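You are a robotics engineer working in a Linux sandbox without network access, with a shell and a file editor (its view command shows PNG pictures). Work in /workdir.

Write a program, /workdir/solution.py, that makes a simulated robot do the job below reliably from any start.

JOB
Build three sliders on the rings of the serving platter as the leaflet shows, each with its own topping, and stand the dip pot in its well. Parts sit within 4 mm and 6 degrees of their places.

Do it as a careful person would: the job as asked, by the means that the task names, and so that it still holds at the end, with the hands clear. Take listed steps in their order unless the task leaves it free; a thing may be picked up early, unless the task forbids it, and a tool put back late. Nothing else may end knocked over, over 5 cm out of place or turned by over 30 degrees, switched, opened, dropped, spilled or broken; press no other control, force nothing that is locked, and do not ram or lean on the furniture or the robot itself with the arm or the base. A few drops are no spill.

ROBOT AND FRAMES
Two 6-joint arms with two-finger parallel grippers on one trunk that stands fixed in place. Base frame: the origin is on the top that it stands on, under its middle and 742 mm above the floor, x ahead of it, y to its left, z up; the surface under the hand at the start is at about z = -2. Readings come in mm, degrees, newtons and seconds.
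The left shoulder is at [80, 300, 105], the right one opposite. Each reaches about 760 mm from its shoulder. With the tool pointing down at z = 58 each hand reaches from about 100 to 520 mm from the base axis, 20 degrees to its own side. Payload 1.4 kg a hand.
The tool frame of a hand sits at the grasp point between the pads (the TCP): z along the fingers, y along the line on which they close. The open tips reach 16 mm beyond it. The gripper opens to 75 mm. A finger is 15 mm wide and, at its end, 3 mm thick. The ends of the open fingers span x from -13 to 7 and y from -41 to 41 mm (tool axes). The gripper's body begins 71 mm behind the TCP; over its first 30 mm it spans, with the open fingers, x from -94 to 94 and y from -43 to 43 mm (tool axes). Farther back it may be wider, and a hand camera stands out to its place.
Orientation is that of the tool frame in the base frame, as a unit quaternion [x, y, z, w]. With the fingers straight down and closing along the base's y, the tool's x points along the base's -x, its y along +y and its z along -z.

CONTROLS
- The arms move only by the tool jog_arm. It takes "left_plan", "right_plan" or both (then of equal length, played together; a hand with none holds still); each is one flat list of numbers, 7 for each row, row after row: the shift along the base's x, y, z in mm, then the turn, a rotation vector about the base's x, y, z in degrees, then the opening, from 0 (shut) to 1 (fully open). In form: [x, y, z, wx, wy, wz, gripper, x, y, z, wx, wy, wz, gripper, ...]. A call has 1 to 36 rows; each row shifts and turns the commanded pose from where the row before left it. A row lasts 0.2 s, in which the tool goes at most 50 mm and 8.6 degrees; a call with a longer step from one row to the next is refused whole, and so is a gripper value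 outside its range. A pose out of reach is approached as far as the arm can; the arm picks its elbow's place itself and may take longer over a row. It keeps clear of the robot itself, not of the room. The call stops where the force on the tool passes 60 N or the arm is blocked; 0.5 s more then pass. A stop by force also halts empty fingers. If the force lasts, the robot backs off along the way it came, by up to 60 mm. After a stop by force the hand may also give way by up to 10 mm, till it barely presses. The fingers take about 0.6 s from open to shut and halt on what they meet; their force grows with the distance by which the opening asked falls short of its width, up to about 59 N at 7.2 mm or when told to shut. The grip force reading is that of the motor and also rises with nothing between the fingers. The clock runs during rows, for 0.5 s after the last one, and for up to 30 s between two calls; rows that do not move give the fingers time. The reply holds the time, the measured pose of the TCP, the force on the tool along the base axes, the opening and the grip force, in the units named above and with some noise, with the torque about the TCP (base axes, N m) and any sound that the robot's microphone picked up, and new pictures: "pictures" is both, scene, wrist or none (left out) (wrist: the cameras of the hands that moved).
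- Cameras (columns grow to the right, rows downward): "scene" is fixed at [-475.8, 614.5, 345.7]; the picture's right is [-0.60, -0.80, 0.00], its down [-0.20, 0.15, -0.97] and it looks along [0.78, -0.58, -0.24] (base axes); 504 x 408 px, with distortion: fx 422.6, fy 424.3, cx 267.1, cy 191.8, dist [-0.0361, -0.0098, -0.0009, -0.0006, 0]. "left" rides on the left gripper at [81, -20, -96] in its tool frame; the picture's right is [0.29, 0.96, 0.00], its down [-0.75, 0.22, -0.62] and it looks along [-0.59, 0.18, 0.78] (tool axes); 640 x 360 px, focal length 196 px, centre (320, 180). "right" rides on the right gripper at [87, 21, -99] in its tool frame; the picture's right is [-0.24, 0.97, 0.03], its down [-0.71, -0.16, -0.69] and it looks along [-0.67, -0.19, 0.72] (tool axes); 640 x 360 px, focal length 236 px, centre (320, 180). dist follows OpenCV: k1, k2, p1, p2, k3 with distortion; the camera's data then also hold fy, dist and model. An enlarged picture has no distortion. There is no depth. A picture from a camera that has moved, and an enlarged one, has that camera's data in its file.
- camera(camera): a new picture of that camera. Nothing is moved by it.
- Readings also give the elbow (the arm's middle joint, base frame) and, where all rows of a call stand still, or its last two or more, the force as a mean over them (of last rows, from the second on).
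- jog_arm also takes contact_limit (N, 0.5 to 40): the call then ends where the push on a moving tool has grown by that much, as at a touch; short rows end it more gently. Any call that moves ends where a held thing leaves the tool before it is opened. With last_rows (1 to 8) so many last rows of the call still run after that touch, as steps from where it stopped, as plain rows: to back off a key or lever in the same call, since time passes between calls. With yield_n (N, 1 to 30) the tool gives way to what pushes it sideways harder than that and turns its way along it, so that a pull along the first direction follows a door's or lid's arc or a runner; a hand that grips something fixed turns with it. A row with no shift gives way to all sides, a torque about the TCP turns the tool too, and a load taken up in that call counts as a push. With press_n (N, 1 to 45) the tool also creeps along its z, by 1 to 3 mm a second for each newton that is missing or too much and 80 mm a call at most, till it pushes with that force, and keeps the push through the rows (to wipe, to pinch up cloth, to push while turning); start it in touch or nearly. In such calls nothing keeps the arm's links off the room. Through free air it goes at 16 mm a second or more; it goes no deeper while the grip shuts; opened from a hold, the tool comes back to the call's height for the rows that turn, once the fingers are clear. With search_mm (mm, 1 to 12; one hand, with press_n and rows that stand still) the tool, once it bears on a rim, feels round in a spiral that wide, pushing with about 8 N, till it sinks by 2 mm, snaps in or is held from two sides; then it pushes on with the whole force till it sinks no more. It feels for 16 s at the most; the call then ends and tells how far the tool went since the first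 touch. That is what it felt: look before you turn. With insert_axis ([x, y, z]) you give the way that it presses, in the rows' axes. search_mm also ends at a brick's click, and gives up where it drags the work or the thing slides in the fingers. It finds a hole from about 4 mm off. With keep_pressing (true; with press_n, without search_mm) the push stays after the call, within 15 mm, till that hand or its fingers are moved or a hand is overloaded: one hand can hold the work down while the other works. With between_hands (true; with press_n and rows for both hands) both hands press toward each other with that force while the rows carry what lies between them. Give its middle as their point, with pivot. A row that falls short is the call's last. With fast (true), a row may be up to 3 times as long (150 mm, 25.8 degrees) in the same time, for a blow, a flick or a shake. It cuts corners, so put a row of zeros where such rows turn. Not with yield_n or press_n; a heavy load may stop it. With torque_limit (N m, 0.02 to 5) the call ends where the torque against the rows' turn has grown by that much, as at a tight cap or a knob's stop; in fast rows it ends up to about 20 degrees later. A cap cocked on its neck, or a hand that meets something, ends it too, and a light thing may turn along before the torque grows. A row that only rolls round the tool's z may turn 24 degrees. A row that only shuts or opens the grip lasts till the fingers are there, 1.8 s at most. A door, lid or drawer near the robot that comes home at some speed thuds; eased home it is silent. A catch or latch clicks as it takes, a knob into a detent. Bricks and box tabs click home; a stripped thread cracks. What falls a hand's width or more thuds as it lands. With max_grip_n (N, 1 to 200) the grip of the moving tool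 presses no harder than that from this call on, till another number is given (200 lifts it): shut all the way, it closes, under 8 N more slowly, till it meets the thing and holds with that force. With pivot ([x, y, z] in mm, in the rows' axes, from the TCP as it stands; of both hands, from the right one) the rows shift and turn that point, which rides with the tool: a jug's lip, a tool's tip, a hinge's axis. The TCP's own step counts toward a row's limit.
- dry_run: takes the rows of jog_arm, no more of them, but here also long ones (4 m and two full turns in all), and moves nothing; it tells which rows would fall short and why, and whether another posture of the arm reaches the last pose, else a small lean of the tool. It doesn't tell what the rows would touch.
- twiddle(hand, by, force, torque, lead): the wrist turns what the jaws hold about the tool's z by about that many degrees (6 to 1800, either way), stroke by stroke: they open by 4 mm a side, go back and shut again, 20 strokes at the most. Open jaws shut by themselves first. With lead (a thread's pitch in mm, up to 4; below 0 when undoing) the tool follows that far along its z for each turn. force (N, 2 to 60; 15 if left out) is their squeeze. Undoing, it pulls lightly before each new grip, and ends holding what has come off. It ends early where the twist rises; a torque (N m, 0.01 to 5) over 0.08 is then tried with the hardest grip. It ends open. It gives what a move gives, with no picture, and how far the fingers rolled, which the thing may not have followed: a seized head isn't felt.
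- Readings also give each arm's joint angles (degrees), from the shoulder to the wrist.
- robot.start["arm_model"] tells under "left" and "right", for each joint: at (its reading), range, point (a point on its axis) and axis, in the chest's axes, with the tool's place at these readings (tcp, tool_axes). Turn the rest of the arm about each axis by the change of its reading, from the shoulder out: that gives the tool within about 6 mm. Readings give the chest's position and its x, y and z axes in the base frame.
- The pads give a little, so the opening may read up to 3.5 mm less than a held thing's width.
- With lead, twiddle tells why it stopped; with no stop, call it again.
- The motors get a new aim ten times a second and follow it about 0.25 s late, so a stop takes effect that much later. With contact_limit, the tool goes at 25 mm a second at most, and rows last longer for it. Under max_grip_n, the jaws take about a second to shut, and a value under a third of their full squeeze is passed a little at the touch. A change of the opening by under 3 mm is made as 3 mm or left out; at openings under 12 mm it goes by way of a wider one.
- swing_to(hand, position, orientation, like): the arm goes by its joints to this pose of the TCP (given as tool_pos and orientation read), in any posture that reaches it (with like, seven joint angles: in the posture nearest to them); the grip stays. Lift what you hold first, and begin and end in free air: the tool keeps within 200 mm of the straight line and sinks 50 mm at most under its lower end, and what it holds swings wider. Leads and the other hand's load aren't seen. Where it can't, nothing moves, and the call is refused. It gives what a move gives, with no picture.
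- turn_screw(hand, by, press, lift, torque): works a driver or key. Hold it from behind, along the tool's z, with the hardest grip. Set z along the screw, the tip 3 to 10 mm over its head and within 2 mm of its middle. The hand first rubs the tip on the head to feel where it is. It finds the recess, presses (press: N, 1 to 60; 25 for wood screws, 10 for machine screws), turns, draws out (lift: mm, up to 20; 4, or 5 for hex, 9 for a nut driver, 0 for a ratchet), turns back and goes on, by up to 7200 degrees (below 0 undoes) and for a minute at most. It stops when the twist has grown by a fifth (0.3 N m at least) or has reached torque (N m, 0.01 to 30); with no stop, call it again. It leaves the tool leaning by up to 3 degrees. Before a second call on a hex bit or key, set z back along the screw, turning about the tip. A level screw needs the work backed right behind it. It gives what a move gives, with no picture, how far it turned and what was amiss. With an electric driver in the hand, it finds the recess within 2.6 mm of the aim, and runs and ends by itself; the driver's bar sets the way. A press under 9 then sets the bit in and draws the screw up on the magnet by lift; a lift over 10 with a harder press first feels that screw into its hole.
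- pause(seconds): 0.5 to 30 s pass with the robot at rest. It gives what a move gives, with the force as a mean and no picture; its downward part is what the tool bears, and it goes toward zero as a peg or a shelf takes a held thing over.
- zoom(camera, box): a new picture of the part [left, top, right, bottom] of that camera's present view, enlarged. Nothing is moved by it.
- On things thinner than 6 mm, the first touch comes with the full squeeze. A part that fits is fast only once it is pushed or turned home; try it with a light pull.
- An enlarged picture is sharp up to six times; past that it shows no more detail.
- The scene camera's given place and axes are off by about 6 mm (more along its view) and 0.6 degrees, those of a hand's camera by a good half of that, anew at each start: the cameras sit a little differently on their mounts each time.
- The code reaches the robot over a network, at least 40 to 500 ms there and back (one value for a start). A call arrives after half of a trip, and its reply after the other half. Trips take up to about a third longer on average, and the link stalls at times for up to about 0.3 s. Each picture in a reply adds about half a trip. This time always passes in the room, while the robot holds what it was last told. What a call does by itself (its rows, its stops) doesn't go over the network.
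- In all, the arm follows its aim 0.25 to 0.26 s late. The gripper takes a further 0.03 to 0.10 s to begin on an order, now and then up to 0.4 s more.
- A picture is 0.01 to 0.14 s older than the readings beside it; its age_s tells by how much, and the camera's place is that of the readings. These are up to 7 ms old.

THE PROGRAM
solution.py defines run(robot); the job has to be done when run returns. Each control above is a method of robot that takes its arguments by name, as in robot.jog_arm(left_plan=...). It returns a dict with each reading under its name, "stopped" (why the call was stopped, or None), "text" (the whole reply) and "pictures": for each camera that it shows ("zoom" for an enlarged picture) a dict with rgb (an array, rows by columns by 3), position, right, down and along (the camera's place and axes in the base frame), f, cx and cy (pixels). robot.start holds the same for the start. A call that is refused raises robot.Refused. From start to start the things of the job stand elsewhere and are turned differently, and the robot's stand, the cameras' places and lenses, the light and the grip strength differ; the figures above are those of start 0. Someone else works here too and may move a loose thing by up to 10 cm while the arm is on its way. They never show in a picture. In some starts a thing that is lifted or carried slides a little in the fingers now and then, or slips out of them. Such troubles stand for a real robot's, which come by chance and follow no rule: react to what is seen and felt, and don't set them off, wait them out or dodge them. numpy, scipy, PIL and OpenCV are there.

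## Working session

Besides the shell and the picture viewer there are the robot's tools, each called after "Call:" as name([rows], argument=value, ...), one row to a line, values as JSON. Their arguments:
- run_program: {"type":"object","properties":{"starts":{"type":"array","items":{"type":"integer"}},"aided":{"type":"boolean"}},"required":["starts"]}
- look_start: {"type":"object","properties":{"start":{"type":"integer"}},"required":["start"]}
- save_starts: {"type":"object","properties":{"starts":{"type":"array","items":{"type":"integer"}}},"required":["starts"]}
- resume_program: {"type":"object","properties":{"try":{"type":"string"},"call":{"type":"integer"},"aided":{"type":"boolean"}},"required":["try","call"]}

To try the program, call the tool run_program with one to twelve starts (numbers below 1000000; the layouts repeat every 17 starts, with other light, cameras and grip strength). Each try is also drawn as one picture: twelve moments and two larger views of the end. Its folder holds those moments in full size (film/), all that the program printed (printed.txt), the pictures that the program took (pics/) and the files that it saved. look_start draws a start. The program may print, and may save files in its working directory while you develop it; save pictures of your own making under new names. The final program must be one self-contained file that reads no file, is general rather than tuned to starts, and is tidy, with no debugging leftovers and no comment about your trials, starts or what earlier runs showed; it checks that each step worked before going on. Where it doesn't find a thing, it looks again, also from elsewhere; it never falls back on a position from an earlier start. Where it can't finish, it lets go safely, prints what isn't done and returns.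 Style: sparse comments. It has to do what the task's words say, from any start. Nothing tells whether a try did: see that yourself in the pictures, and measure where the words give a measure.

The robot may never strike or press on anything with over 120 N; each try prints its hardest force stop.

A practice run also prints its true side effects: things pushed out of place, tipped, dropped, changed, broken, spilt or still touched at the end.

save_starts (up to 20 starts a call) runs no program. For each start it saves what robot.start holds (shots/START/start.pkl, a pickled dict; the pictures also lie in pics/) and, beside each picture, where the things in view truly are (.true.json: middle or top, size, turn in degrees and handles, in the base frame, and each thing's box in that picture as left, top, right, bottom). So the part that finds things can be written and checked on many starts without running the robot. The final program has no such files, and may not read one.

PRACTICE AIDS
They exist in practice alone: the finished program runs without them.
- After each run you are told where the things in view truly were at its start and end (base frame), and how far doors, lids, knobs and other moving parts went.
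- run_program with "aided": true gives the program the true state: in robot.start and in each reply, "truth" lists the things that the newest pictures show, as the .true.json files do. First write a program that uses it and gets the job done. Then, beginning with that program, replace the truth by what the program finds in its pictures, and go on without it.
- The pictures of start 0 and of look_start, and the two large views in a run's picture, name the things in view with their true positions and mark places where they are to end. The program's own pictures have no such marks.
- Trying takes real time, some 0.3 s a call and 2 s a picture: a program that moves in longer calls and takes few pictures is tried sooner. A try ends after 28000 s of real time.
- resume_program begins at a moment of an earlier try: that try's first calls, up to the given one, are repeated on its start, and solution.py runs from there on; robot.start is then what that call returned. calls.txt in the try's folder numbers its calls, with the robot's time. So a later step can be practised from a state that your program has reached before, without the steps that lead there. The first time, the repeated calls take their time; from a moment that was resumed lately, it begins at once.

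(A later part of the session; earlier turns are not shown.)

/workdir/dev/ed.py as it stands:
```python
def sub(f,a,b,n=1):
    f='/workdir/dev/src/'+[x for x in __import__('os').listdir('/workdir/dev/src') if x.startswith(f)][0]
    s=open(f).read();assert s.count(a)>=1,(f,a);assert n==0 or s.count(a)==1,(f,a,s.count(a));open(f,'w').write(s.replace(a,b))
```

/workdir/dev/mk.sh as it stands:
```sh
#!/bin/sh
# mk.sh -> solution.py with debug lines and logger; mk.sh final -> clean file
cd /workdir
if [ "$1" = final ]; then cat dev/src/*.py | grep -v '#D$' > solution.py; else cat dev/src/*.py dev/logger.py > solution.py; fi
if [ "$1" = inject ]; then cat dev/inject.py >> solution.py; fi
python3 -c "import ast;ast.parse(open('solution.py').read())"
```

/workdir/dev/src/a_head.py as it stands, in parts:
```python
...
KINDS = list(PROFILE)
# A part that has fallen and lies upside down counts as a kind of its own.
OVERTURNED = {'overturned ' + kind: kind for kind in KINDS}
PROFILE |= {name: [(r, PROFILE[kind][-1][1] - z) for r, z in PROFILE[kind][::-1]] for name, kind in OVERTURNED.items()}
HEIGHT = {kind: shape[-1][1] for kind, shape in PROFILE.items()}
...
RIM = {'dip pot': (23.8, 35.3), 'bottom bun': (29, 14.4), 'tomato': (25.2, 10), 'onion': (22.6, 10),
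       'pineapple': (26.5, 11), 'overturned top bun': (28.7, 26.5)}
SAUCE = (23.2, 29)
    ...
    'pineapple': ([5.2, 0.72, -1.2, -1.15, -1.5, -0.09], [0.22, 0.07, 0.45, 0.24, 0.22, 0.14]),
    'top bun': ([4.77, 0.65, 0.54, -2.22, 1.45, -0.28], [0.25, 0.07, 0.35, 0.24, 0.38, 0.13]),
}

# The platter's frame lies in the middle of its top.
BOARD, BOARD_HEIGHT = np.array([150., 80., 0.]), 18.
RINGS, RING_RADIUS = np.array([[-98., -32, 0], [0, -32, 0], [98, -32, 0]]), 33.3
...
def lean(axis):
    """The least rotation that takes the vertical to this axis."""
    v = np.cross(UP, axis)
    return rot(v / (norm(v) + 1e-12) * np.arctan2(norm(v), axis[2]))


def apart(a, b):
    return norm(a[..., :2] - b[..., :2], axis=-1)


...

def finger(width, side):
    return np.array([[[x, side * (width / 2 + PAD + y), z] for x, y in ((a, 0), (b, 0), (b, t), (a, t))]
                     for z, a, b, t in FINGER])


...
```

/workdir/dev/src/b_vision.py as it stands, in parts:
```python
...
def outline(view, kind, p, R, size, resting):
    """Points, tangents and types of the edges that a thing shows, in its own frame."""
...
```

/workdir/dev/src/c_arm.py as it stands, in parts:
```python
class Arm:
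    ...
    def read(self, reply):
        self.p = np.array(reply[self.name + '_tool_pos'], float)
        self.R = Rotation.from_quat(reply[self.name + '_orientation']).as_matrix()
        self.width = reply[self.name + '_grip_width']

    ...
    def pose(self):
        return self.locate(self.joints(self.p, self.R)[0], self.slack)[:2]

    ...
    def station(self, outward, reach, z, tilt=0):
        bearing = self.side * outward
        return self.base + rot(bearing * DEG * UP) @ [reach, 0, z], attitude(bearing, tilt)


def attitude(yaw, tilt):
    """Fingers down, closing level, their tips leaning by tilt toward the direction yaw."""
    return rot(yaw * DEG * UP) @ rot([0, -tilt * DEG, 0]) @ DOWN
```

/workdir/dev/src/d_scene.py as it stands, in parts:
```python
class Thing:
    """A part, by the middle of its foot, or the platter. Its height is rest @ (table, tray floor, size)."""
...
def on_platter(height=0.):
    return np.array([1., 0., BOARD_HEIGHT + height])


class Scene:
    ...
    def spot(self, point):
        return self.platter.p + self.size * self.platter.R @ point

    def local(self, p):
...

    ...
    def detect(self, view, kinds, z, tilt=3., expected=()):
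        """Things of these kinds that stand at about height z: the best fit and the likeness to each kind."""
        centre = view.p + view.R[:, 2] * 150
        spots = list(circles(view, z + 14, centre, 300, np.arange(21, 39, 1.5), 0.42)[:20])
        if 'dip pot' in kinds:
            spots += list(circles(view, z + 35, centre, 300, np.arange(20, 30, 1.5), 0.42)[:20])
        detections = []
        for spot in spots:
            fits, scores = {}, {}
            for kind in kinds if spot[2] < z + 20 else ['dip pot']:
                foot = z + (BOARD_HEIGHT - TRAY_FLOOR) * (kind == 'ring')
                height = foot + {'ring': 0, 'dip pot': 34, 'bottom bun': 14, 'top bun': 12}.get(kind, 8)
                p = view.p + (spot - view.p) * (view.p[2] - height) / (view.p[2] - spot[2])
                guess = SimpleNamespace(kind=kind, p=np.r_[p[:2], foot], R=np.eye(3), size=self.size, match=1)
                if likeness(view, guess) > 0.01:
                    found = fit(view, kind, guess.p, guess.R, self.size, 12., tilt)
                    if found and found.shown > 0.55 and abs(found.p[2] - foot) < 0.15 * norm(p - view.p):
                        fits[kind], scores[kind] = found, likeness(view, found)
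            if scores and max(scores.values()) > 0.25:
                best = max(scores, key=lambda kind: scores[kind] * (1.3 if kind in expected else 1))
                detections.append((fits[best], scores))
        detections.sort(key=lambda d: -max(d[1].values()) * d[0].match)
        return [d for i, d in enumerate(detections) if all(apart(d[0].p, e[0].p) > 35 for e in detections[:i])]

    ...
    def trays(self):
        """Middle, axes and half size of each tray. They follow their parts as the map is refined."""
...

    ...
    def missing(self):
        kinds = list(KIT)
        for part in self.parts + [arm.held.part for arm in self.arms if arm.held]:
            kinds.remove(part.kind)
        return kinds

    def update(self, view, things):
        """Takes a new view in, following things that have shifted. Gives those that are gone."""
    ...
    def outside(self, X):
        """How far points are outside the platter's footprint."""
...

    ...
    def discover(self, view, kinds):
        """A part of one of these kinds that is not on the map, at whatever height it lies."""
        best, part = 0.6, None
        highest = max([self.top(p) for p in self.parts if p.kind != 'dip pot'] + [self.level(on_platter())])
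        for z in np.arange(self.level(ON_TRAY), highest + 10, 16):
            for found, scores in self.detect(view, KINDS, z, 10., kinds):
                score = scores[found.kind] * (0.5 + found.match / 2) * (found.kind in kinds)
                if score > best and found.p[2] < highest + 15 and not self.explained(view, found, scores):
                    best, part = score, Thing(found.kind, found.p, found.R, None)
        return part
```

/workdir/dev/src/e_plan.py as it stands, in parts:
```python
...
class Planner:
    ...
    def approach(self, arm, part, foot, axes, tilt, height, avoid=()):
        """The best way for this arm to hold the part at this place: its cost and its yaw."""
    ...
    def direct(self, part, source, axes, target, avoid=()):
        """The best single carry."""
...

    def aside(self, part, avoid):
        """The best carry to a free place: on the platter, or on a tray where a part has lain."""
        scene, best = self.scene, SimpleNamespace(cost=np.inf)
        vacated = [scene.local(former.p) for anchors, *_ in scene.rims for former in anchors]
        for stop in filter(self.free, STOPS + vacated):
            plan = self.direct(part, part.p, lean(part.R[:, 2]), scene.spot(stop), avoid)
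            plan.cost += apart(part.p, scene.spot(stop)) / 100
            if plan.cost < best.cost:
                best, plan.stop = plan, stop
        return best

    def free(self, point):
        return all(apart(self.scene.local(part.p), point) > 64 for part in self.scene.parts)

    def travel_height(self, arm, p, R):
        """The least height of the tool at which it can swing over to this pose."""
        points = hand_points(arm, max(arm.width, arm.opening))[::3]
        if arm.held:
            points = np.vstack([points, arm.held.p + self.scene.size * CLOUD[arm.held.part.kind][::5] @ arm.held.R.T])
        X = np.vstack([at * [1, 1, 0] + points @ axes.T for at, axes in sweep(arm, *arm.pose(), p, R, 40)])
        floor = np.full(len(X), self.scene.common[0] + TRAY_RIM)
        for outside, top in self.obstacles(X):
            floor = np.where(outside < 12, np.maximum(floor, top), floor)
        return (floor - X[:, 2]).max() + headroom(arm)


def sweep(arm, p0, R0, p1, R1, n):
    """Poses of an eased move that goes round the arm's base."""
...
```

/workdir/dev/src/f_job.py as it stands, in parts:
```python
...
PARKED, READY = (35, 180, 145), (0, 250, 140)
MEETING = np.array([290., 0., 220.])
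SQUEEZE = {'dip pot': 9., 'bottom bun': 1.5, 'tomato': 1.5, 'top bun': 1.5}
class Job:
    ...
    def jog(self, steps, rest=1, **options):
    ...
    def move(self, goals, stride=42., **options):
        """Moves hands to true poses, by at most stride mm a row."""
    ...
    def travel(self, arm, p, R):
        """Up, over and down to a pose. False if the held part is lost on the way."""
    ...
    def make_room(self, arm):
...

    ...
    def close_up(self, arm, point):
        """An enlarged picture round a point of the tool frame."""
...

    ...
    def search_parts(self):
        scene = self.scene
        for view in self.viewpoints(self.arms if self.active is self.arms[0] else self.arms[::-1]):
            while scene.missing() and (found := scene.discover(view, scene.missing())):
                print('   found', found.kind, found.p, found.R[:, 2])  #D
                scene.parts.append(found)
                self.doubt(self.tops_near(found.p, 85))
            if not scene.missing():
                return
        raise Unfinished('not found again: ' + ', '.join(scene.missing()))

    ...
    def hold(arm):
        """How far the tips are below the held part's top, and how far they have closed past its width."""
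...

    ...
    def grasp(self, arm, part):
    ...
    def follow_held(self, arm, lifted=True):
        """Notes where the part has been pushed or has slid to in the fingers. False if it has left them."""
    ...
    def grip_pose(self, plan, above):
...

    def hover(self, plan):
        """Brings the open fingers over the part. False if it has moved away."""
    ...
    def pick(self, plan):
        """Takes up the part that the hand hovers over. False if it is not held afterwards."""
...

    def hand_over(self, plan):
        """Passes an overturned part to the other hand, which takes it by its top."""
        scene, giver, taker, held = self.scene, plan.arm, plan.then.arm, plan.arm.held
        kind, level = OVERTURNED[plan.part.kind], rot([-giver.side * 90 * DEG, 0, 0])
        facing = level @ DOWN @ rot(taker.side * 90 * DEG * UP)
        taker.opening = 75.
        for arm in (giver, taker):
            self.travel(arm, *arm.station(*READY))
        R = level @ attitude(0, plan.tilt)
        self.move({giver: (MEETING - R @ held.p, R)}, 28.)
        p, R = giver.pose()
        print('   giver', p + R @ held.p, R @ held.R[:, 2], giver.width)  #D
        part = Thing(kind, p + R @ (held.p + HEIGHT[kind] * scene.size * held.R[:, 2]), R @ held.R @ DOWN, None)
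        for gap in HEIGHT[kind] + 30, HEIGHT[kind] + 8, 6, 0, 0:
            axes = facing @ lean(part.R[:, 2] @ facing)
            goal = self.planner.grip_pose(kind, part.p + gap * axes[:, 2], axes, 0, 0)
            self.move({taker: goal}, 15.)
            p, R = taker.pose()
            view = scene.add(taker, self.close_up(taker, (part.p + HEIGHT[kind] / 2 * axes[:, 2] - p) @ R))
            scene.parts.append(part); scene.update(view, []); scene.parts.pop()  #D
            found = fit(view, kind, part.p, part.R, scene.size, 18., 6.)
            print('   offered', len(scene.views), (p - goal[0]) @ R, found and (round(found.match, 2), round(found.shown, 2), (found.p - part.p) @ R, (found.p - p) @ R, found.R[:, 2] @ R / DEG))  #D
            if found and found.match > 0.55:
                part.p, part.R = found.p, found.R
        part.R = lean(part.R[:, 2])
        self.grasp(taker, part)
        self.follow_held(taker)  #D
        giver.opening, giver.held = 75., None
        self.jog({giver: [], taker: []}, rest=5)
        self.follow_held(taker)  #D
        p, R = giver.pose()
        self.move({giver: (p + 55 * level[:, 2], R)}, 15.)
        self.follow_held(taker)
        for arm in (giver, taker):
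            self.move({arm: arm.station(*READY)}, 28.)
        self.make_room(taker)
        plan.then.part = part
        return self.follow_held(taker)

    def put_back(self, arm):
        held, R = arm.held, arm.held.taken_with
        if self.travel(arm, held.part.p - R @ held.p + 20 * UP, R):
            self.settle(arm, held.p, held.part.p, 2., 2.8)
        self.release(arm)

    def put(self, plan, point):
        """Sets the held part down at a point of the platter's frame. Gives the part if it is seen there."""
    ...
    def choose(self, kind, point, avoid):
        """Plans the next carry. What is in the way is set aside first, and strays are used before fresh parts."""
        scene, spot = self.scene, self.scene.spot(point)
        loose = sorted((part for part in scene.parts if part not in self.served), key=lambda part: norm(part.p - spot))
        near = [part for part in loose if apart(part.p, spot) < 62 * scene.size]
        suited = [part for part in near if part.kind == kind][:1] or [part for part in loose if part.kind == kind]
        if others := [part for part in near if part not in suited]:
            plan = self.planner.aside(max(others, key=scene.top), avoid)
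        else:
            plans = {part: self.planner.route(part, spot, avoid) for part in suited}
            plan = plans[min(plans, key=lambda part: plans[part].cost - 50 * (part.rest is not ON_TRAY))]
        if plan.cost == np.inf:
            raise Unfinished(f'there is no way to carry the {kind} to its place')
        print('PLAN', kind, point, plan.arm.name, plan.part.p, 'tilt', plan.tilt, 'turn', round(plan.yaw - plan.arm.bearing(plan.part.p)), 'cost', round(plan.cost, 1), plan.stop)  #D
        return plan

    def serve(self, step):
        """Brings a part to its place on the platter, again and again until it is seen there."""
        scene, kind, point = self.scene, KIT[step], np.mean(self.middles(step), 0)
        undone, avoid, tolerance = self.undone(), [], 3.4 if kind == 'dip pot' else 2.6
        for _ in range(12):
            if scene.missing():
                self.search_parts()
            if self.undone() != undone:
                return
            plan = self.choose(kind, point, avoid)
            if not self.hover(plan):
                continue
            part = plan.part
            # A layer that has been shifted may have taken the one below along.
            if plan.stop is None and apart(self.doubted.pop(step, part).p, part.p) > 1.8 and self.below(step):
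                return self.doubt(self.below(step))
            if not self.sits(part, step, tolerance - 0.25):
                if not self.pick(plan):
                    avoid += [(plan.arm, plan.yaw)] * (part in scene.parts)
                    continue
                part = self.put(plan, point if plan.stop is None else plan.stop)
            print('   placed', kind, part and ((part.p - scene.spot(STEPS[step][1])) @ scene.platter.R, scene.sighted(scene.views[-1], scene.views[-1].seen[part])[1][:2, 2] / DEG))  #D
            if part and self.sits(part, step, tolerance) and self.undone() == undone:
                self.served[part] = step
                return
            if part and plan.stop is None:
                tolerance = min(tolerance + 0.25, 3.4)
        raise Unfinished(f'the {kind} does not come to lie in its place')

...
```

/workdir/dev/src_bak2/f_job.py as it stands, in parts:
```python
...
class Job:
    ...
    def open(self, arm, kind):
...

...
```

View /workdir/dev/m1.png

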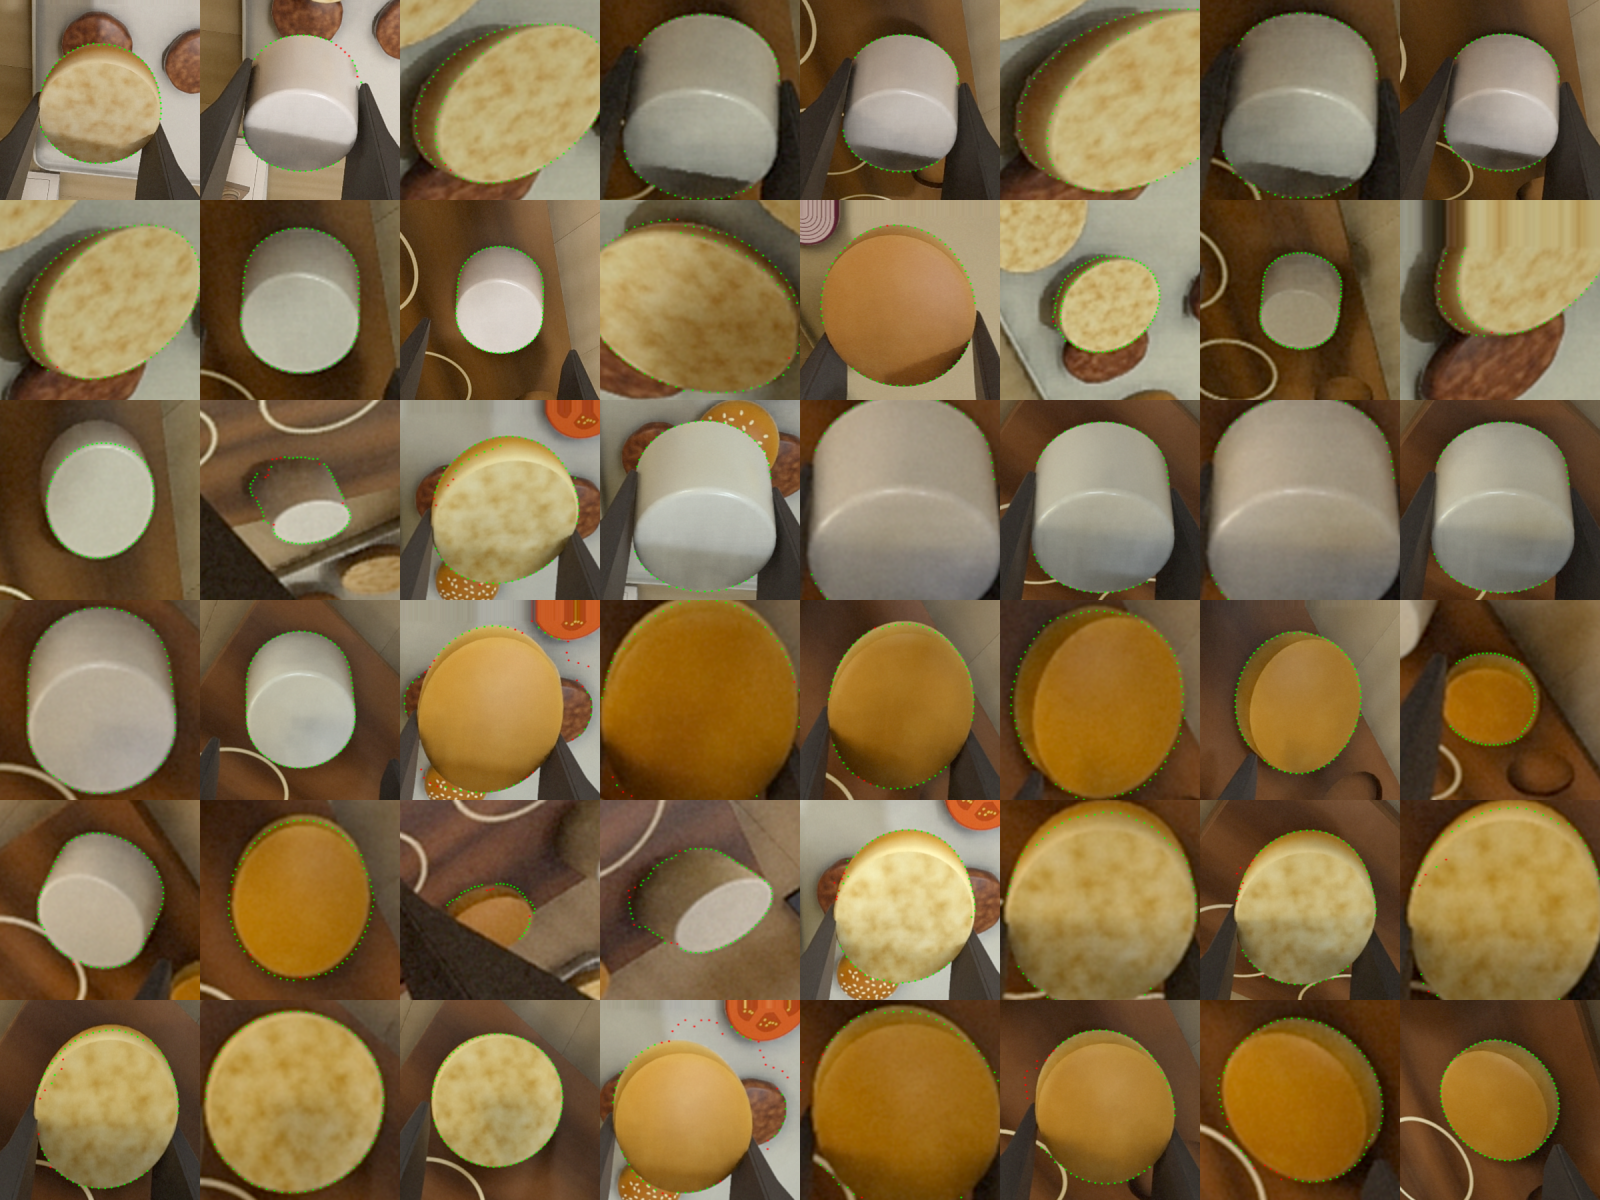

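```bash
cd /workdir && export OMP_NUM_THREADS=1 OPENBLAS_NUM_THREADS=1 && cat > /tmp/e2.py <<'EOF'
import sys; sys.path.insert(0,'/workdir/dev')
from ed import sub
sub('a', """# A part that has fallen and lies upside down counts as a kind of its own.
OVERTURNED = {'overturned ' + kind: kind for kind in KINDS}
""", """# A part that lies upside down after a fall counts as a kind of its own, unless its two faces are alike.
OVERTURNED = {'overturned ' + kind: kind for kind in ('dip pot', 'bottom bun', 'top bun')}
""")
sub('a', """       'pineapple': (26.5, 11), 'overturned top bun': (28.7, 26.5)}""",
"""       'pineapple': (26.5, 11), 'overturned dip pot': (21.9, 35.5), 'overturned bottom bun': (26.8, 15.7),
       'overturned top bun': (28.4, 27.5)}
# The height at which a thing shows its roundest outline.
WAIST = {'ring': 0, 'dip pot': 34, 'bottom bun': 14, 'patty': 8, 'tomato': 8, 'onion': 8, 'pineapple': 8,
         'top bun': 12, 'overturned dip pot': 35, 'overturned bottom bun': 10, 'overturned top bun': 26}""")
sub('a', """    'top bun': ([4.77, 0.65, 0.54, -2.22, 1.45, -0.28], [0.25, 0.07, 0.35, 0.24, 0.38, 0.13]),
""", """    'top bun': ([4.77, 0.65, 0.54, -2.22, 1.45, -0.28], [0.25, 0.07, 0.35, 0.24, 0.38, 0.13]),
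    'overturned dip pot': ([5.1, 0.23, -0.2, -3.2, -0.12, 0.01], [0.26, 0.1, 0.35, 0.3, 0.22, 0.08]),
    'overturned bottom bun': ([4.95, 0.74, 0.1, -3.28, 0.0, -0.03], [0.22, 0.07, 0.35, 0.22, 0.15, 0.09]),
    'overturned top bun': ([5.13, 0.56, -0.45, -2.72, 0.16, -0.28], [0.22, 0.07, 0.35, 0.17, 0.17, 0.11]),
""")
sub('d', """            for kind in kinds if spot[2] < z + 20 else ['dip pot']:
                foot = z + (BOARD_HEIGHT - TRAY_FLOOR) * (kind == 'ring')
                height = foot + {'ring': 0, 'dip pot': 34, 'bottom bun': 14, 'top bun': 12}.get(kind, 8)
                p = view.p + (spot - view.p) * (view.p[2] - height) / (view.p[2] - spot[2])
""", """            for kind in [kind for kind in kinds if WAIST[kind] > spot[2] - z - 15]:
                foot = z + (BOARD_HEIGHT - TRAY_FLOOR) * (kind == 'ring')
                p = view.p + (spot - view.p) * (view.p[2] - foot - WAIST[kind]) / (view.p[2] - spot[2])
""")
sub('d', """            kinds.remove(part.kind)
""", """            kinds.remove(OVERTURNED.get(part.kind, part.kind))
""")
sub('d', """            for found, scores in self.detect(view, KINDS, z, 10., kinds):
""", """            for found, scores in self.detect(view, list(dict.fromkeys(KINDS + kinds)), z, 10., kinds):
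""")
sub('e', """    def aside(self, part, avoid):
        \"\"\"The best carry to a free place: on the platter, or on a tray where a part has lain.\"\"\"
        scene, best = self.scene, SimpleNamespace(cost=np.inf)
        vacated = [scene.local(former.p) for anchors, *_ in scene.rims for former in anchors]
        for stop in filter(self.free, STOPS + vacated):
            plan = self.direct(part, part.p, lean(part.R[:, 2]), scene.spot(stop), avoid)
            plan.cost += apart(part.p, scene.spot(stop)) / 100
            if plan.cost < best.cost:
                best, plan.stop = plan, stop
        return best
""", """    def aside(self, part, avoid):
        \"\"\"The best carry to a free place.\"\"\"
        scene, best = self.scene, SimpleNamespace(cost=np.inf)
        for stop in self.free_places():
            plan = self.direct(part, part.p, lean(part.R[:, 2]), scene.spot(stop), avoid)
            plan.cost += apart(part.p, scene.spot(stop)) / 100
            if plan.cost < best.cost:
                best, plan.stop = plan, stop
        return best

    def turn_over(self, part, avoid):
        \"\"\"One hand takes up an overturned part; then the other takes it over and sets it on a free place.\"\"\"
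        upright, plans = Thing(OVERTURNED[part.kind], part.p, part.R, None), [SimpleNamespace(cost=np.inf)]
        for giver, taker in self.scene.arms, self.scene.arms[::-1]:
            ways = {tilt: self.approach(giver, part, part.p, lean(part.R[:, 2]), tilt, 90, avoid) for tilt in TILTS}
            for stop in self.free_places():
                then = SimpleNamespace(part=upright, arm=taker, tilt=0, stop=stop)
                place_cost = self.approach(taker, upright, self.scene.spot(stop), np.eye(3), 0, 90)[0] + stop[2] / 4
                plans += [SimpleNamespace(cost=(tilt / 14) ** 2 + cost + place_cost, part=part, arm=giver, tilt=tilt,
                                          yaw=yaw, stop=stop, then=then) for tilt, (cost, yaw) in ways.items()]
        return min(plans, key=lambda plan: plan.cost)

    def free_places(self):
        \"\"\"On the platter, or on a tray where a part has lain.\"\"\"
        vacated = [self.scene.local(former.p) for anchors, *_ in self.scene.rims for former in anchors]
        return filter(self.free, STOPS + vacated)
""")
sub('f', """            while scene.missing() and (found := scene.discover(view, scene.missing())):
""", """            while (kinds := scene.missing()) and (found := scene.discover(view, either_way_up(kinds))):
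""")
sub('a', """def finger(width, side):""", """def either_way_up(kinds):
    return kinds + [name for name, kind in OVERTURNED.items() if kind in kinds]


def finger(width, side):""")
sub('f', """        if others := [part for part in near if part not in suited]:
""", """        if overturned := [part for part in loose if part.kind in OVERTURNED]:
            plan = self.planner.turn_over(max(overturned, key=scene.top), avoid)
        elif others := [part for part in near if part not in suited]:
""")
sub('f', """                part = self.put(plan, point if plan.stop is None else plan.stop)
""", """                if part.kind in OVERTURNED:
                    self.hand_over(plan)
                    plan = plan.then
                part = self.put(plan, point if plan.stop is None else plan.stop)
""")
s=open('/workdir/dev/src/f_job.py').read()
a=s.index("    def hand_over(self, plan):");b=s.index("    def put_back(self, arm):")
s=s[:a]+'''    def hand_over(self, plan):
        """Passes an overturned part to the other hand, which takes it by its top."""
        scene, giver, taker, held, part = self.scene, plan.arm, plan.then.arm, plan.arm.held, plan.then.part
        height, across = HEIGHT[part.kind] * scene.size, 2 * RADIUS[part.kind] * scene.size
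        level = rot([-giver.side * 90 * DEG, 0, 0])
        offered, facing = level @ attitude(0, plan.tilt), level @ DOWN @ rot(taker.side * 90 * DEG * UP)
        taker.opening = 75.
        for arm in (giver, taker):
            self.travel(arm, *arm.station(*READY))
        self.move({giver: (MEETING - offered @ held.p, offered)}, 28.)
        p, R = giver.pose()
        print('   giver', p + R @ held.p, R @ held.R[:, 2], giver.width)  #D
        part.p, part.R = p + R @ (held.p + height * held.R[:, 2]), R @ held.R @ DOWN
        for gap in height + 30, height + 8, 6, 0, 0:
            axes = facing @ lean(part.R[:, 2] @ facing)
            self.move({taker: self.planner.grip_pose(part.kind, part.p + gap * axes[:, 2], axes, 0, 0)}, 15.)
            p, R = taker.pose()
            view = scene.add(taker, self.close_up(taker, (part.p + height / 2 * axes[:, 2] - p) @ R))
            scene.parts.append(part); scene.update(view, []); scene.parts.pop()  #D
            found = fit(view, part.kind, part.p, part.R, scene.size, 18., 6.)
            print('   offered', len(scene.views), found and (round(found.match, 2), round(found.shown, 2), (found.p - part.p) @ R, (found.p - p) @ R, found.R[:, 2] @ R / DEG))  #D
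            if found and found.match > 0.55:
                part.p, part.R = found.p, found.R
        part.R = lean(part.R[:, 2])
        # Two full grips at once would dent a bun, so one eases off as the other takes hold.
        easing = [(giver, across - 5.5), (giver, across - 2)] * (part.kind != 'dip pot')
        for arm, opening in easing + [(taker, 0.), (giver, across + 1), (giver, across + 1), (giver, 75.)]:
            arm.opening = opening
            self.jog({arm: []}, rest=2, max_grip_n=SQUEEZE[part.kind])
            print('      pass', giver.width - across, taker.width - across)  #D
        giver.held = None
        self.grasp(taker, part)
        self.follow_held(taker)  #D
        p, R = giver.pose()
        self.move({giver: (p + 55 * level[:, 2], R)}, 15.)
        self.follow_held(taker)
        for arm in (giver, taker):
            self.move({arm: arm.station(*READY)}, 28.)
        self.make_room(taker)
        self.follow_held(taker)

'''+s[b:]
open('/workdir/dev/src/f_job.py','w').write(s)
EOF
python3 /tmp/e2.py && cat dev/inject_old.py | head -60; cat runs/041_start363/out.txt | cut -c1-250; sed -n 22,40p runs/040_start363/out.txt | cut -c1-220
```

```text
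# ---- development: provoked faults ----
_rng = np.random.default_rng()
_put, _jog, _S = Job.put, Job.jog, dict(pot=1, drop=False, drops=0, platter=_rng.random() < 0.4)
def _put2(self, plan, point):
    kind = plan.part.kind
    if _S['platter']:
        _S['platter'] = False; P = self.scene.platter; self.scene.forget(P); a = _rng.random() * 6.28
        d = _rng.uniform(20, 80) * np.array([np.cos(a), np.sin(a), 0]); P.p, P.R = P.p + d, rot(_rng.uniform(-.3, .3) * UP) @ P.R
        print('   !! INJECT platter', d)
    elif kind == 'dip pot' and _S['pot'] and plan.stop is None:
        _S['pot'] -= 1; a = _rng.random() * 6.28; d = _rng.uniform(3.5, 7) * np.array([np.cos(a), np.sin(a), 0])
        print('   !! INJECT pot', d)
        settle = self.settle
        self.settle = lambda arm, pt, target, across, above: settle(arm, pt, target + d + 4 * UP * (across > .9), across, above)
        try: return _put(self, plan, point)
        finally: del self.settle
    _S['drop'] = kind != 'dip pot' and _S['drops'] < 4 and _rng.random() < 0.3
    return _put(self, plan, point)
def _jog2(self, steps, rest=1, **options):
    (arm, rows), = list(steps.items())[:1]
    if _S['drop'] and arm.held and rows and norm(np.sum(rows, 0)[:2]) > 80:
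        _S['drop'] = False; _S['drops'] += 1; k = _rng.integers(len(rows) // 4, len(rows))
        reply = _jog(self, {arm: rows[:k + 1]}, 1)
        arm.opening = 75.; _jog(self, {arm: []}, 3); arm.opening = 0.; _jog(self, {arm: []}, 16)
        print('   !! INJECT drop at', arm.pose()[0], (arm.pose()[0] - self.scene.platter.p) @ self.scene.platter.R)
        return {**reply, 'stopped': 'the held thing left the tool'}
    return _jog(self, steps, rest, **options)
Job.put, Job.jog = _put2, _jog2
[([278.0, -8.0, 217.0], 90)]
PASS 3 0 (75.0 0.1N|53.8 11.0N) (54.5 2.6N|54.7 2.5N) (48.8 1.5N|69.7 0.5N) [([279.0, -8.0, 209.0], 89)]
   back (54.1 0.0N|69.7 0.4N) (54.5 3.2N|54.5 3.6N) (69.5 0.0N|48.8 2.4N) [([279.0, -7.0, 217.0], 89)]
PASS 3 1 (69.5 0.0N|52.7 2.0N) (50.1 0.2N|53.6 5.8N) (46.9 2.0N|70.2 0.1N) [([279.0, -7.0, 216.0], 89)]
   back (54.3 0.8N|70.2 0.2N) (54.5 0.9N|55.4 1.7N) (70.4 0.1N|47.6 2.0N) [([280.0, -7.0, 216.0], 89)]
PASS 2 0 (70.4 0.1N|55.2 0.3N) (54.5 1.2N|55.4 1.6N) (49.0 1.0N|69.5 0.2N) [([280.0, -7.0, 210.0], 89)]
   back (55.2 0.5N|69.5 0.4N) (55.4 2.1N|53.8 1.5N) (70.4 0.0N|48.5 1.3N) [([281.0, -6.0, 216.0], 89)]
PASS 2 1 (70.4 0.0N|55.9 0.4N) (51.8 0.9N|55.9 0.1N) (47.4 2.5N|69.7 0.1N) [([280.0, -6.0, 214.0], 89)]
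   back (55.4 0.3N|69.7 0.1N) (55.7 1.6N|54.3 1.1N) (69.7 0.0N|54.5 1.8N) [([280.0, -6.0, 216.0], 89)]
PASS 4 0 (69.7 0.2N|54.5 2.0N) (55.2 2.3N|54.5 2.6N) (47.4 11.5N|70.6 0.0N) [([280.0, -5.0, 209.0], 89)]
   back (53.4 0.0N|70.6 0.1N) (54.1 3.7N|53.6 4.4N) (70.2 0.0N|47.8 1.3N) [([281.0, -5.0, 216.0], 89)]
PASS 4 1 (70.2 0.2N|51.8 2.7N) (55.7 2.8N|51.8 3.6N) (49.0 0.8N|69.7 0.1N) [([281.0, -5.0, 215.0], 89)]
   back (53.1 0.8N|69.7 0.2N) (53.4 2.0N|54.5 2.0N) (70.4 0.0N|48.3 2.4N) [([280.0, -4.0, 216.0], 89)]
      travel [ 310. -300.  140.] [0.9 1.3 2.4] 48.1
      travel [310. 300. 140.] [-2.5 -0.2  0.2] 74.8
   giver [286.2  -2.3 219.4] [ 0. -1.  0.] 48.1
   offered 17 [0.  2.8 0.7] (np.float64(0.92), np.float64(1.0), array([ 2.3, -4.3, -2.2]), array([ 0. , -7.8, 85. ]), array([  0.5,   3.8, -57.2]))
   offered 18 [ 2.6 -0.6 -0.3] (np.float64(0.9), np.float64(1.0), array([-0. ,  0.8,  0.5]), array([-4.7,  1.8, 66.7]), array([ -0.8,  -1.1, -57.3]))
   offered 19 [-3.  -1.6  0.4] (np.float64(0.92), np.float64(1.0), array([-0.2,  0.7,  1. ]), array([ 0.9,  2.7, 36.6]), array([  0.4,  -1. , -57.3]))
   offered 20 [ 1.5 -0.8 -0.5] (np.float64(0.86), np.float64(1.0), array([-0.6, -0. ,  0.5]), array([-4.3,  0.8, 31. ]), array([  2. ,  -0. , -57.3]))
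   offered 21 [1.2 1.6 0.5] (np.float64(0.85), np.float64(1.0), array([-0.6,  1.4, -0.1]), array([-3.8, -0.4, 29.5]), array([  0.7,  -0.1, -57.3]))
   width overturned top bun -1.4
   held [-2.5 -0.5 29.4] raw [ 3.2  0.2 -1.2] along 2.4 [-0.4 12.9 -0.1] 56.1
   slid
   held [-0.2 -0.5 29.3] raw [1.5 1.5 7. ] along 6.9 [ 0. -0. -0.] 45.3
   slid
   held [ 6.7 -0.5 29. ] raw [0.7 0.4 1.2] along 1.6 [ 0. -0. -0.] 45.3
      travel [ 207.4 -403.2  145. ] [ 3.6 -1.  -0.6] 75.0
   held part not seen 45.3
   held [ 6.7 -0.5 29.8] raw [0. 0. 0.] along 0.0 [0. 0. 0.] 45.3
   handed True
      travel [146.6 101.6  75.6] [-2.7  2.5  0.2] 45.3
```

```bash
cd /workdir && export OMP_NUM_THREADS=1 OPENBLAS_NUM_THREADS=1 && cp dev/inject.py dev/inject_flip0.py && cat > dev/inject.py <<'EOF'

# ---- development: overturn parts on purpose (INJECT) ----
_rng, _serve, _todo = np.random.default_rng(), Job.serve, {'dip pot', 'bottom bun', 'top bun'}
def _flip(self, part):
    scene, kind = self.scene, part.kind
    giver = self.arms[int(part.p[1] < scene.platter.p[1])]; taker = self.arms[giver is self.arms[0]]
    for tilt in TILTS:
        cost, yaw = self.planner.approach(giver, part, part.p, np.eye(3), tilt, 60)
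        if cost < 15: break
    new = Thing('overturned ' + kind, part.p, part.R, None); SQUEEZE[new.kind] = SQUEEZE[kind]
    for _ in range(500):
        p = np.array([_rng.uniform(150, 480), _rng.uniform(-450, 450), 0])
        rim = [(abs((p - m) @ R) - h)[:2].max() for m, R, h in scene.trays()]
        if abs(scene.outside(p)) < 32 or min(np.abs(rim)) < 34 or not self.planner.free(scene.local(p)) or apart(scene.local(p), WELL) < 50: continue
        if min(rim) > 0 and abs(p[1]) > 230: continue
        p[2] = scene.level(on_platter() if scene.outside(p) < 0 else ON_TRAY if min(rim) < 0 else ON_TABLE)
        if self.planner.approach(taker, new, p, np.eye(3), 0, 90)[0] < 8: break
    plan = SimpleNamespace(part=part, arm=giver, tilt=tilt, yaw=yaw, stop=None, then=SimpleNamespace(arm=taker, tilt=0, part=new))
    print('PLAN INJECT flip', kind, tilt, p, scene.local(p))
    if not (self.hover(plan) and self.pick(plan)): return
    self.hand_over(plan)
    self.put(plan.then, scene.local(p))
    scene.parts = [q for q in scene.parts if q.kind not in OVERTURNED]
    print('PLAN INJECT done')
def _serve2(self, step):
    if KIT[step] in _todo and _rng.random() < (1 if step == 0 else .7):
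        _todo.remove(KIT[step])
        _flip(self, [p for p in self.scene.parts if p.kind == KIT[step] and p not in self.served][0])
    return _serve(self, step)
Job.serve = _serve2
EOF
sh dev/mk.sh inject && python3 dev/t66.py runs/039_start357 runs/039_start363 runs/040_start363 | awk '{print $1,$2,$4,$5,$6,$7,$8,$NF}' | column -c 200
```

```text
bash: column: command not found
Traceback (most recent call last):
  File "/workdir/dev/t66.py", line 14, in <module>
    S,v=restore(sn)
        ~~~~~~~^^^^
  File "/workdir/dev/env.py", line 22, in restore
    S.parts=[Thing(*t[:4]) for t in sn['parts']];S.platter=Thing('platter',*sn['platter'],on_platter());S.mask(v);return S,v
                                                                                                        ~~~~~~^^^
  File "/workdir/dev/src/d_scene.py", line 69, in mask
    view.hide(part.p + self.size * CLOUD[part.kind] @ part.R.T, view.rank[part])
                                   ~~~~~^^^^^^^^^^^
KeyError: 'overturned tomato'
```

Call:
run_program(starts=[358,360,364,366], aided=true)

```text
start 358: the program ran to its end; ended at 1033 s after 741 calls; force stops 0; side effects: none; picture: runs/042_start358/film.png
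truly, at the start (base frame, mm): serving platter middle [251.0, 17.0, 2.0], turned -44.0 degrees; bottom bun middle [255.0, 424.0, 5.0], turned 77.0 degrees; fried patty middle [345.0, 416.0, 4.0], turned -91.0 degrees; tomato slice middle [233.0, 242.0, 2.0], turned -155.0 degrees; sesame top bun middle [419.0, 279.0, 11.0], turned 18.0 degrees; bottom bun middle [253.0, 317.0, 5.0], turned 155.0 degrees; fried patty middle [344.0, 337.0, 4.0], turned -41.0 degrees; onion slice middle [254.0, -417.0, 2.0], turned -42.0 degrees; sesame top bun middle [337.0, -340.0, 11.0], turned 169.0 degrees; bottom bun middle [237.0, -343.0, 5.0], turned -175.0 degrees; fried patty middle [342.0, 259.0, 4.0], turned 9.0 degrees; pineapple slice middle [260.0, -259.0, 2.0], turned 8.0 degrees; sesame top bun middle [338.0, -428.0, 11.0], turned -91.0 degrees; dip pot middle [372.0, -265.0, 15.0], turned 100.0 degrees; cream tray middle [341.0, -341.0, -2.0], turned -92.0 degrees; white tray middle [330.0, 338.0, -2.0], turned -91.0 degrees
truly, at the end (base frame, mm): serving platter middle [251.0, 17.0, 2.0], turned -44.0 degrees; bottom bun middle [228.0, -7.0, 19.0], turned -47.0 degrees; fried patty middle [156.0, 66.0, 34.0], turned 149.0 degrees; tomato slice middle [158.0, 64.0, 46.0], turned -145.0 degrees; sesame top bun middle [158.0, 65.0, 66.0], turned 115.0 degrees; bottom bun middle [299.0, -77.0, 19.0], turned -112.0 degrees; fried patty middle [300.0, -75.0, 34.0], turned -107.0 degrees; onion slice middle [228.0, -5.0, 47.0], turned 61.0 degrees; sesame top bun middle [229.0, -6.0, 66.0], turned -122.0 degrees; bottom bun middle [157.0, 65.0, 19.0], turned -59.0 degrees; fried patty middle [229.0, -6.0, 34.0], turned -55.0 degrees; pineapple slice middle [299.0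, -75.0, 47.0], turned -1.0 degrees; sesame top bun middle [299.0, -75.0, 67.0], turned 28.0 degrees; dip pot middle [319.0, 16.0, 23.0], turned -36.0 degrees; white tray middle [330.0, 337.0, -2.0], turned -91.0 degrees; cream tray middle [341.0, -341.0, -2.0], turned -92.0 degrees
The platter is complete.

start 360: the program ran to its end; ended at 1683 s after 1045 calls; force stops 0; side effects: none; picture: runs/042_start360/film.png
truly, at the start (base frame, mm): serving platter middle [344.0, -207.0, 9.0], turned 95.0 degrees; bottom bun middle [262.0, -552.0, 12.0], turned 62.0 degrees; fried patty middle [375.0, 190.0, 11.0], turned -90.0 degrees; tomato slice middle [279.0, 175.0, 8.0], turned -55.0 degrees; sesame top bun middle [349.0, -613.0, 18.0], turned -92.0 degrees; bottom bun middle [265.0, 96.0, 12.0], turned 63.0 degrees; fried patty middle [376.0, 108.0, 11.0], turned -40.0 degrees; onion slice middle [263.0, -622.0, 8.0], turned -38.0 degrees; sesame top bun middle [371.0, -542.0, 18.0], turned 102.0 degrees; bottom bun middle [300.0, 19.0, 12.0], turned -160.0 degrees; fried patty middle [376.0, 26.0, 11.0], turned 10.0 degrees; pineapple slice middle [258.0, -459.0, 9.0], turned 12.0 degrees; sesame top bun middle [463.0, 64.0, 18.0], turned 68.0 degrees; dip pot middle [373.0, -454.0, 22.0], turned 25.0 degrees; napkin middle [351.0, 369.0, 25.0], its own corners [[388.0, 415.0, 0.0], [227.0, 385.0, 8.0], [383.0, 299.0, 35.0], [473.0, 325.0, 2.0]], 21% lying open; cream tray middle [348.0, -538.0, 5.0], turned -88.0 degrees
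truly, at the end (base frame, mm): serving platter middle [344.0, -207.0, 9.0], turned 95.0 degrees; bottom bun middle [385.0, -305.0, 26.0], turned 110.0 degrees; fried patty middle [368.0, -105.0, 41.0], turned -103.0 degrees; tomato slice middle [385.0, -305.0, 54.0], turned -90.0 degrees; sesame top bun middle [377.0, -204.0, 73.0], turned -8.0 degrees; bottom bun middle [367.0, -104.0, 26.0], turned 40.0 degrees; fried patty middle [377.0, -205.0, 41.0], turned -66.0 degrees; onion slice middle [377.0, -204.0, 54.0], turned 44.0 degrees; sesame top bun middle [385.0, -304.0, 73.0], turned 158.0 degrees; bottom bun middle [377.0, -205.0, 26.0], turned -28.0 degrees; fried patty middle [384.0, -305.0, 41.0], turned -49.0 degrees; pineapple slice middle [371.0, -104.0, 54.0], turned 81.0 degrees; sesame top bun middle [372.0, -105.0, 74.0], turned -74.0 degrees; dip pot middle [295.0, -161.0, 30.0], turned -25.0 degrees; napkin middle [351.0, 369.0, 25.0], its own corners [[388.0, 415.0, 0.0], [227.0, 385.0, 8.0], [383.0, 299.0, 35.0], [473.0, 325.0, 2.0]], 21% lying open; cream tray middle [348.0, -538.0, 5.0], turned -88.0 degrees
The platter is complete.

start 364: the program ran to its end; ended at 988 s after 732 calls; force stops 0; side effects: none; picture: runs/042_start364/film.png
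truly, at the start (base frame, mm): serving platter middle [236.0, 23.0, 5.0], turned -22.0 degrees; bottom bun middle [262.0, -320.0, 8.0], turned 168.0 degrees; fried patty middle [395.0, 375.0, 7.0], turned -94.0 degrees; tomato slice middle [273.0, 376.0, 5.0], turned 6.0 degrees; sesame top bun middle [331.0, -253.0, 14.0], turned -84.0 degrees; bottom bun middle [263.0, 294.0, 8.0], turned 102.0 degrees; fried patty middle [389.0, 292.0, 7.0], turned -44.0 degrees; onion slice middle [238.0, -413.0, 5.0], turned -44.0 degrees; sesame top bun middle [473.0, 220.0, 14.0], turned -120.0 degrees; bottom bun middle [291.0, 223.0, 8.0], turned 5.0 degrees; fried patty middle [384.0, 209.0, 7.0], turned 6.0 degrees; pineapple slice middle [249.0, -247.0, 6.0], turned 6.0 degrees; sesame top bun middle [337.0, -325.0, 14.0], turned -87.0 degrees; dip pot middle [351.0, -419.0, 18.0], turned -143.0 degrees; white tray middle [375.0, 293.0, 2.0], turned -94.0 degrees; cream tray middle [332.0, -336.0, 2.0], turned -94.0 degrees
truly, at the end (base frame, mm): serving platter middle [236.0, 23.0, 5.0], turned -22.0 degrees; bottom bun middle [312.0, -40.0, 22.0], turned -141.0 degrees; fried patty middle [224.0, -5.0, 36.0], turned -158.0 degrees; sesame top bun middle [311.0, -40.0, 67.0], turned -89.0 degrees; bottom bun middle [224.0, -5.0, 22.0], turned 42.0 degrees; fried patty middle [311.0, -40.0, 36.0], turned -97.0 degrees; onion slice middle [224.0, -4.0, 47.0], turned 49.0 degrees; sesame top bun middle [225.0, -5.0, 66.0], turned 179.0 degrees; pineapple slice middle [311.0, -39.0, 48.0], turned 57.0 degrees; sesame top bun middle [136.0, 29.0, 65.0], turned 112.0 degrees; dip pot middle [296.0, 45.0, 25.0], turned 116.0 degrees; cream tray middle [332.0, -336.0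, 2.0], turned -94.0 degrees; white tray middle [375.0, 293.0, 2.0], turned -94.0 degrees; napkin middle [381.0, 548.0, 22.0], its own corners [[420.0, 592.0, -3.0], [258.0, 571.0, 5.0], [409.0, 477.0, 32.0], [500.0, 497.0, -1.0]], 21% lying open
The platter is complete.

start 366: the program ran to its end; ended at 1234 s after 751 calls; force stops 0; side effects: none; picture: runs/042_start366/film.png
truly, at the start (base frame, mm): serving platter middle [312.0, -80.0, 1.0], turned -157.0 degrees; bottom bun middle [297.0, -393.0, 4.0], turned 36.0 degrees; fried patty middle [358.0, 329.0, 3.0], turned -87.0 degrees; tomato slice middle [241.0, 327.0, 1.0], turned 137.0 degrees; sesame top bun middle [384.0, -320.0, 10.0], turned -126.0 degrees; bottom bun middle [252.0, 244.0, 4.0], turned -12.0 degrees; fried patty middle [363.0, 247.0, 3.0], turned -37.0 degrees; onion slice middle [295.0, -475.0, 1.0], turned -41.0 degrees; sesame top bun middle [458.0, 211.0, 10.0], turned 150.0 degrees; fried patty middle [368.0, 165.0, 3.0], turned 13.0 degrees; pineapple slice middle [298.0, -311.0, 1.0], turned 9.0 degrees; sesame top bun middle [399.0, -462.0, 10.0], turned 16.0 degrees; dip pot middle [410.0, -392.0, 14.0], turned 3.0 degrees; white tray middle [348.0, 246.0, -2.0], turned -87.0 degrees; cream tray middle [385.0, -395.0, -2.0], turned -91.0 degrees; napkin middle [331.0, 508.0, 17.0], its own corners [[365.0, 556.0, -7.0], [207.0, 517.0, 0.0], [367.0, 440.0, 28.0], [455.0, 471.0, -6.0]], 21% lying open
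truly, at the end (base frame, mm): serving platter middle [312.0, -80.0, 1.0], turned -157.0 degrees; bottom bun middle [389.0, -12.0, 18.0], turned 105.0 degrees; fried patty middle [298.0, -50.0, 33.0], turned -148.0 degrees; tomato slice middle [390.0, -12.0, 45.0], turned 44.0 degrees; sesame top bun middle [208.0, -89.0, 65.0], turned 126.0 degrees; bottom bun middle [300.0, -50.0, 18.0], turned -88.0 degrees; fried patty middle [208.0, -88.0, 33.0], turned -96.0 degrees; onion slice middle [299.0, -51.0, 45.0], turned 53.0 degrees; sesame top bun middle [298.0, -50.0, 64.0], turned 97.0 degrees; bottom bun middle [209.0, -89.0, 18.0], turned -69.0 degrees; fried patty middle [390.0, -12.0, 33.0], turned 4.0 degrees; pineapple slice middle [209.0, -88.0, 45.0], turned 98.0 degrees; sesame top bun middle [390.0, -11.0, 64.0], turned 63.0 degrees; dip pot middle [284.0, -141.0, 22.0], turned -153.0 degrees; napkin middle [331.0, 508.0, 17.0], its own corners [[365.0, 556.0, -7.0], [207.0, 517.0, 0.0], [367.0, 440.0, 28.0], [455.0, 471.0, -6.0]], 21% lying open; cream tray middle [385.0, -395.0, -2.0], turned -91.0 degrees
The platter is complete.
```

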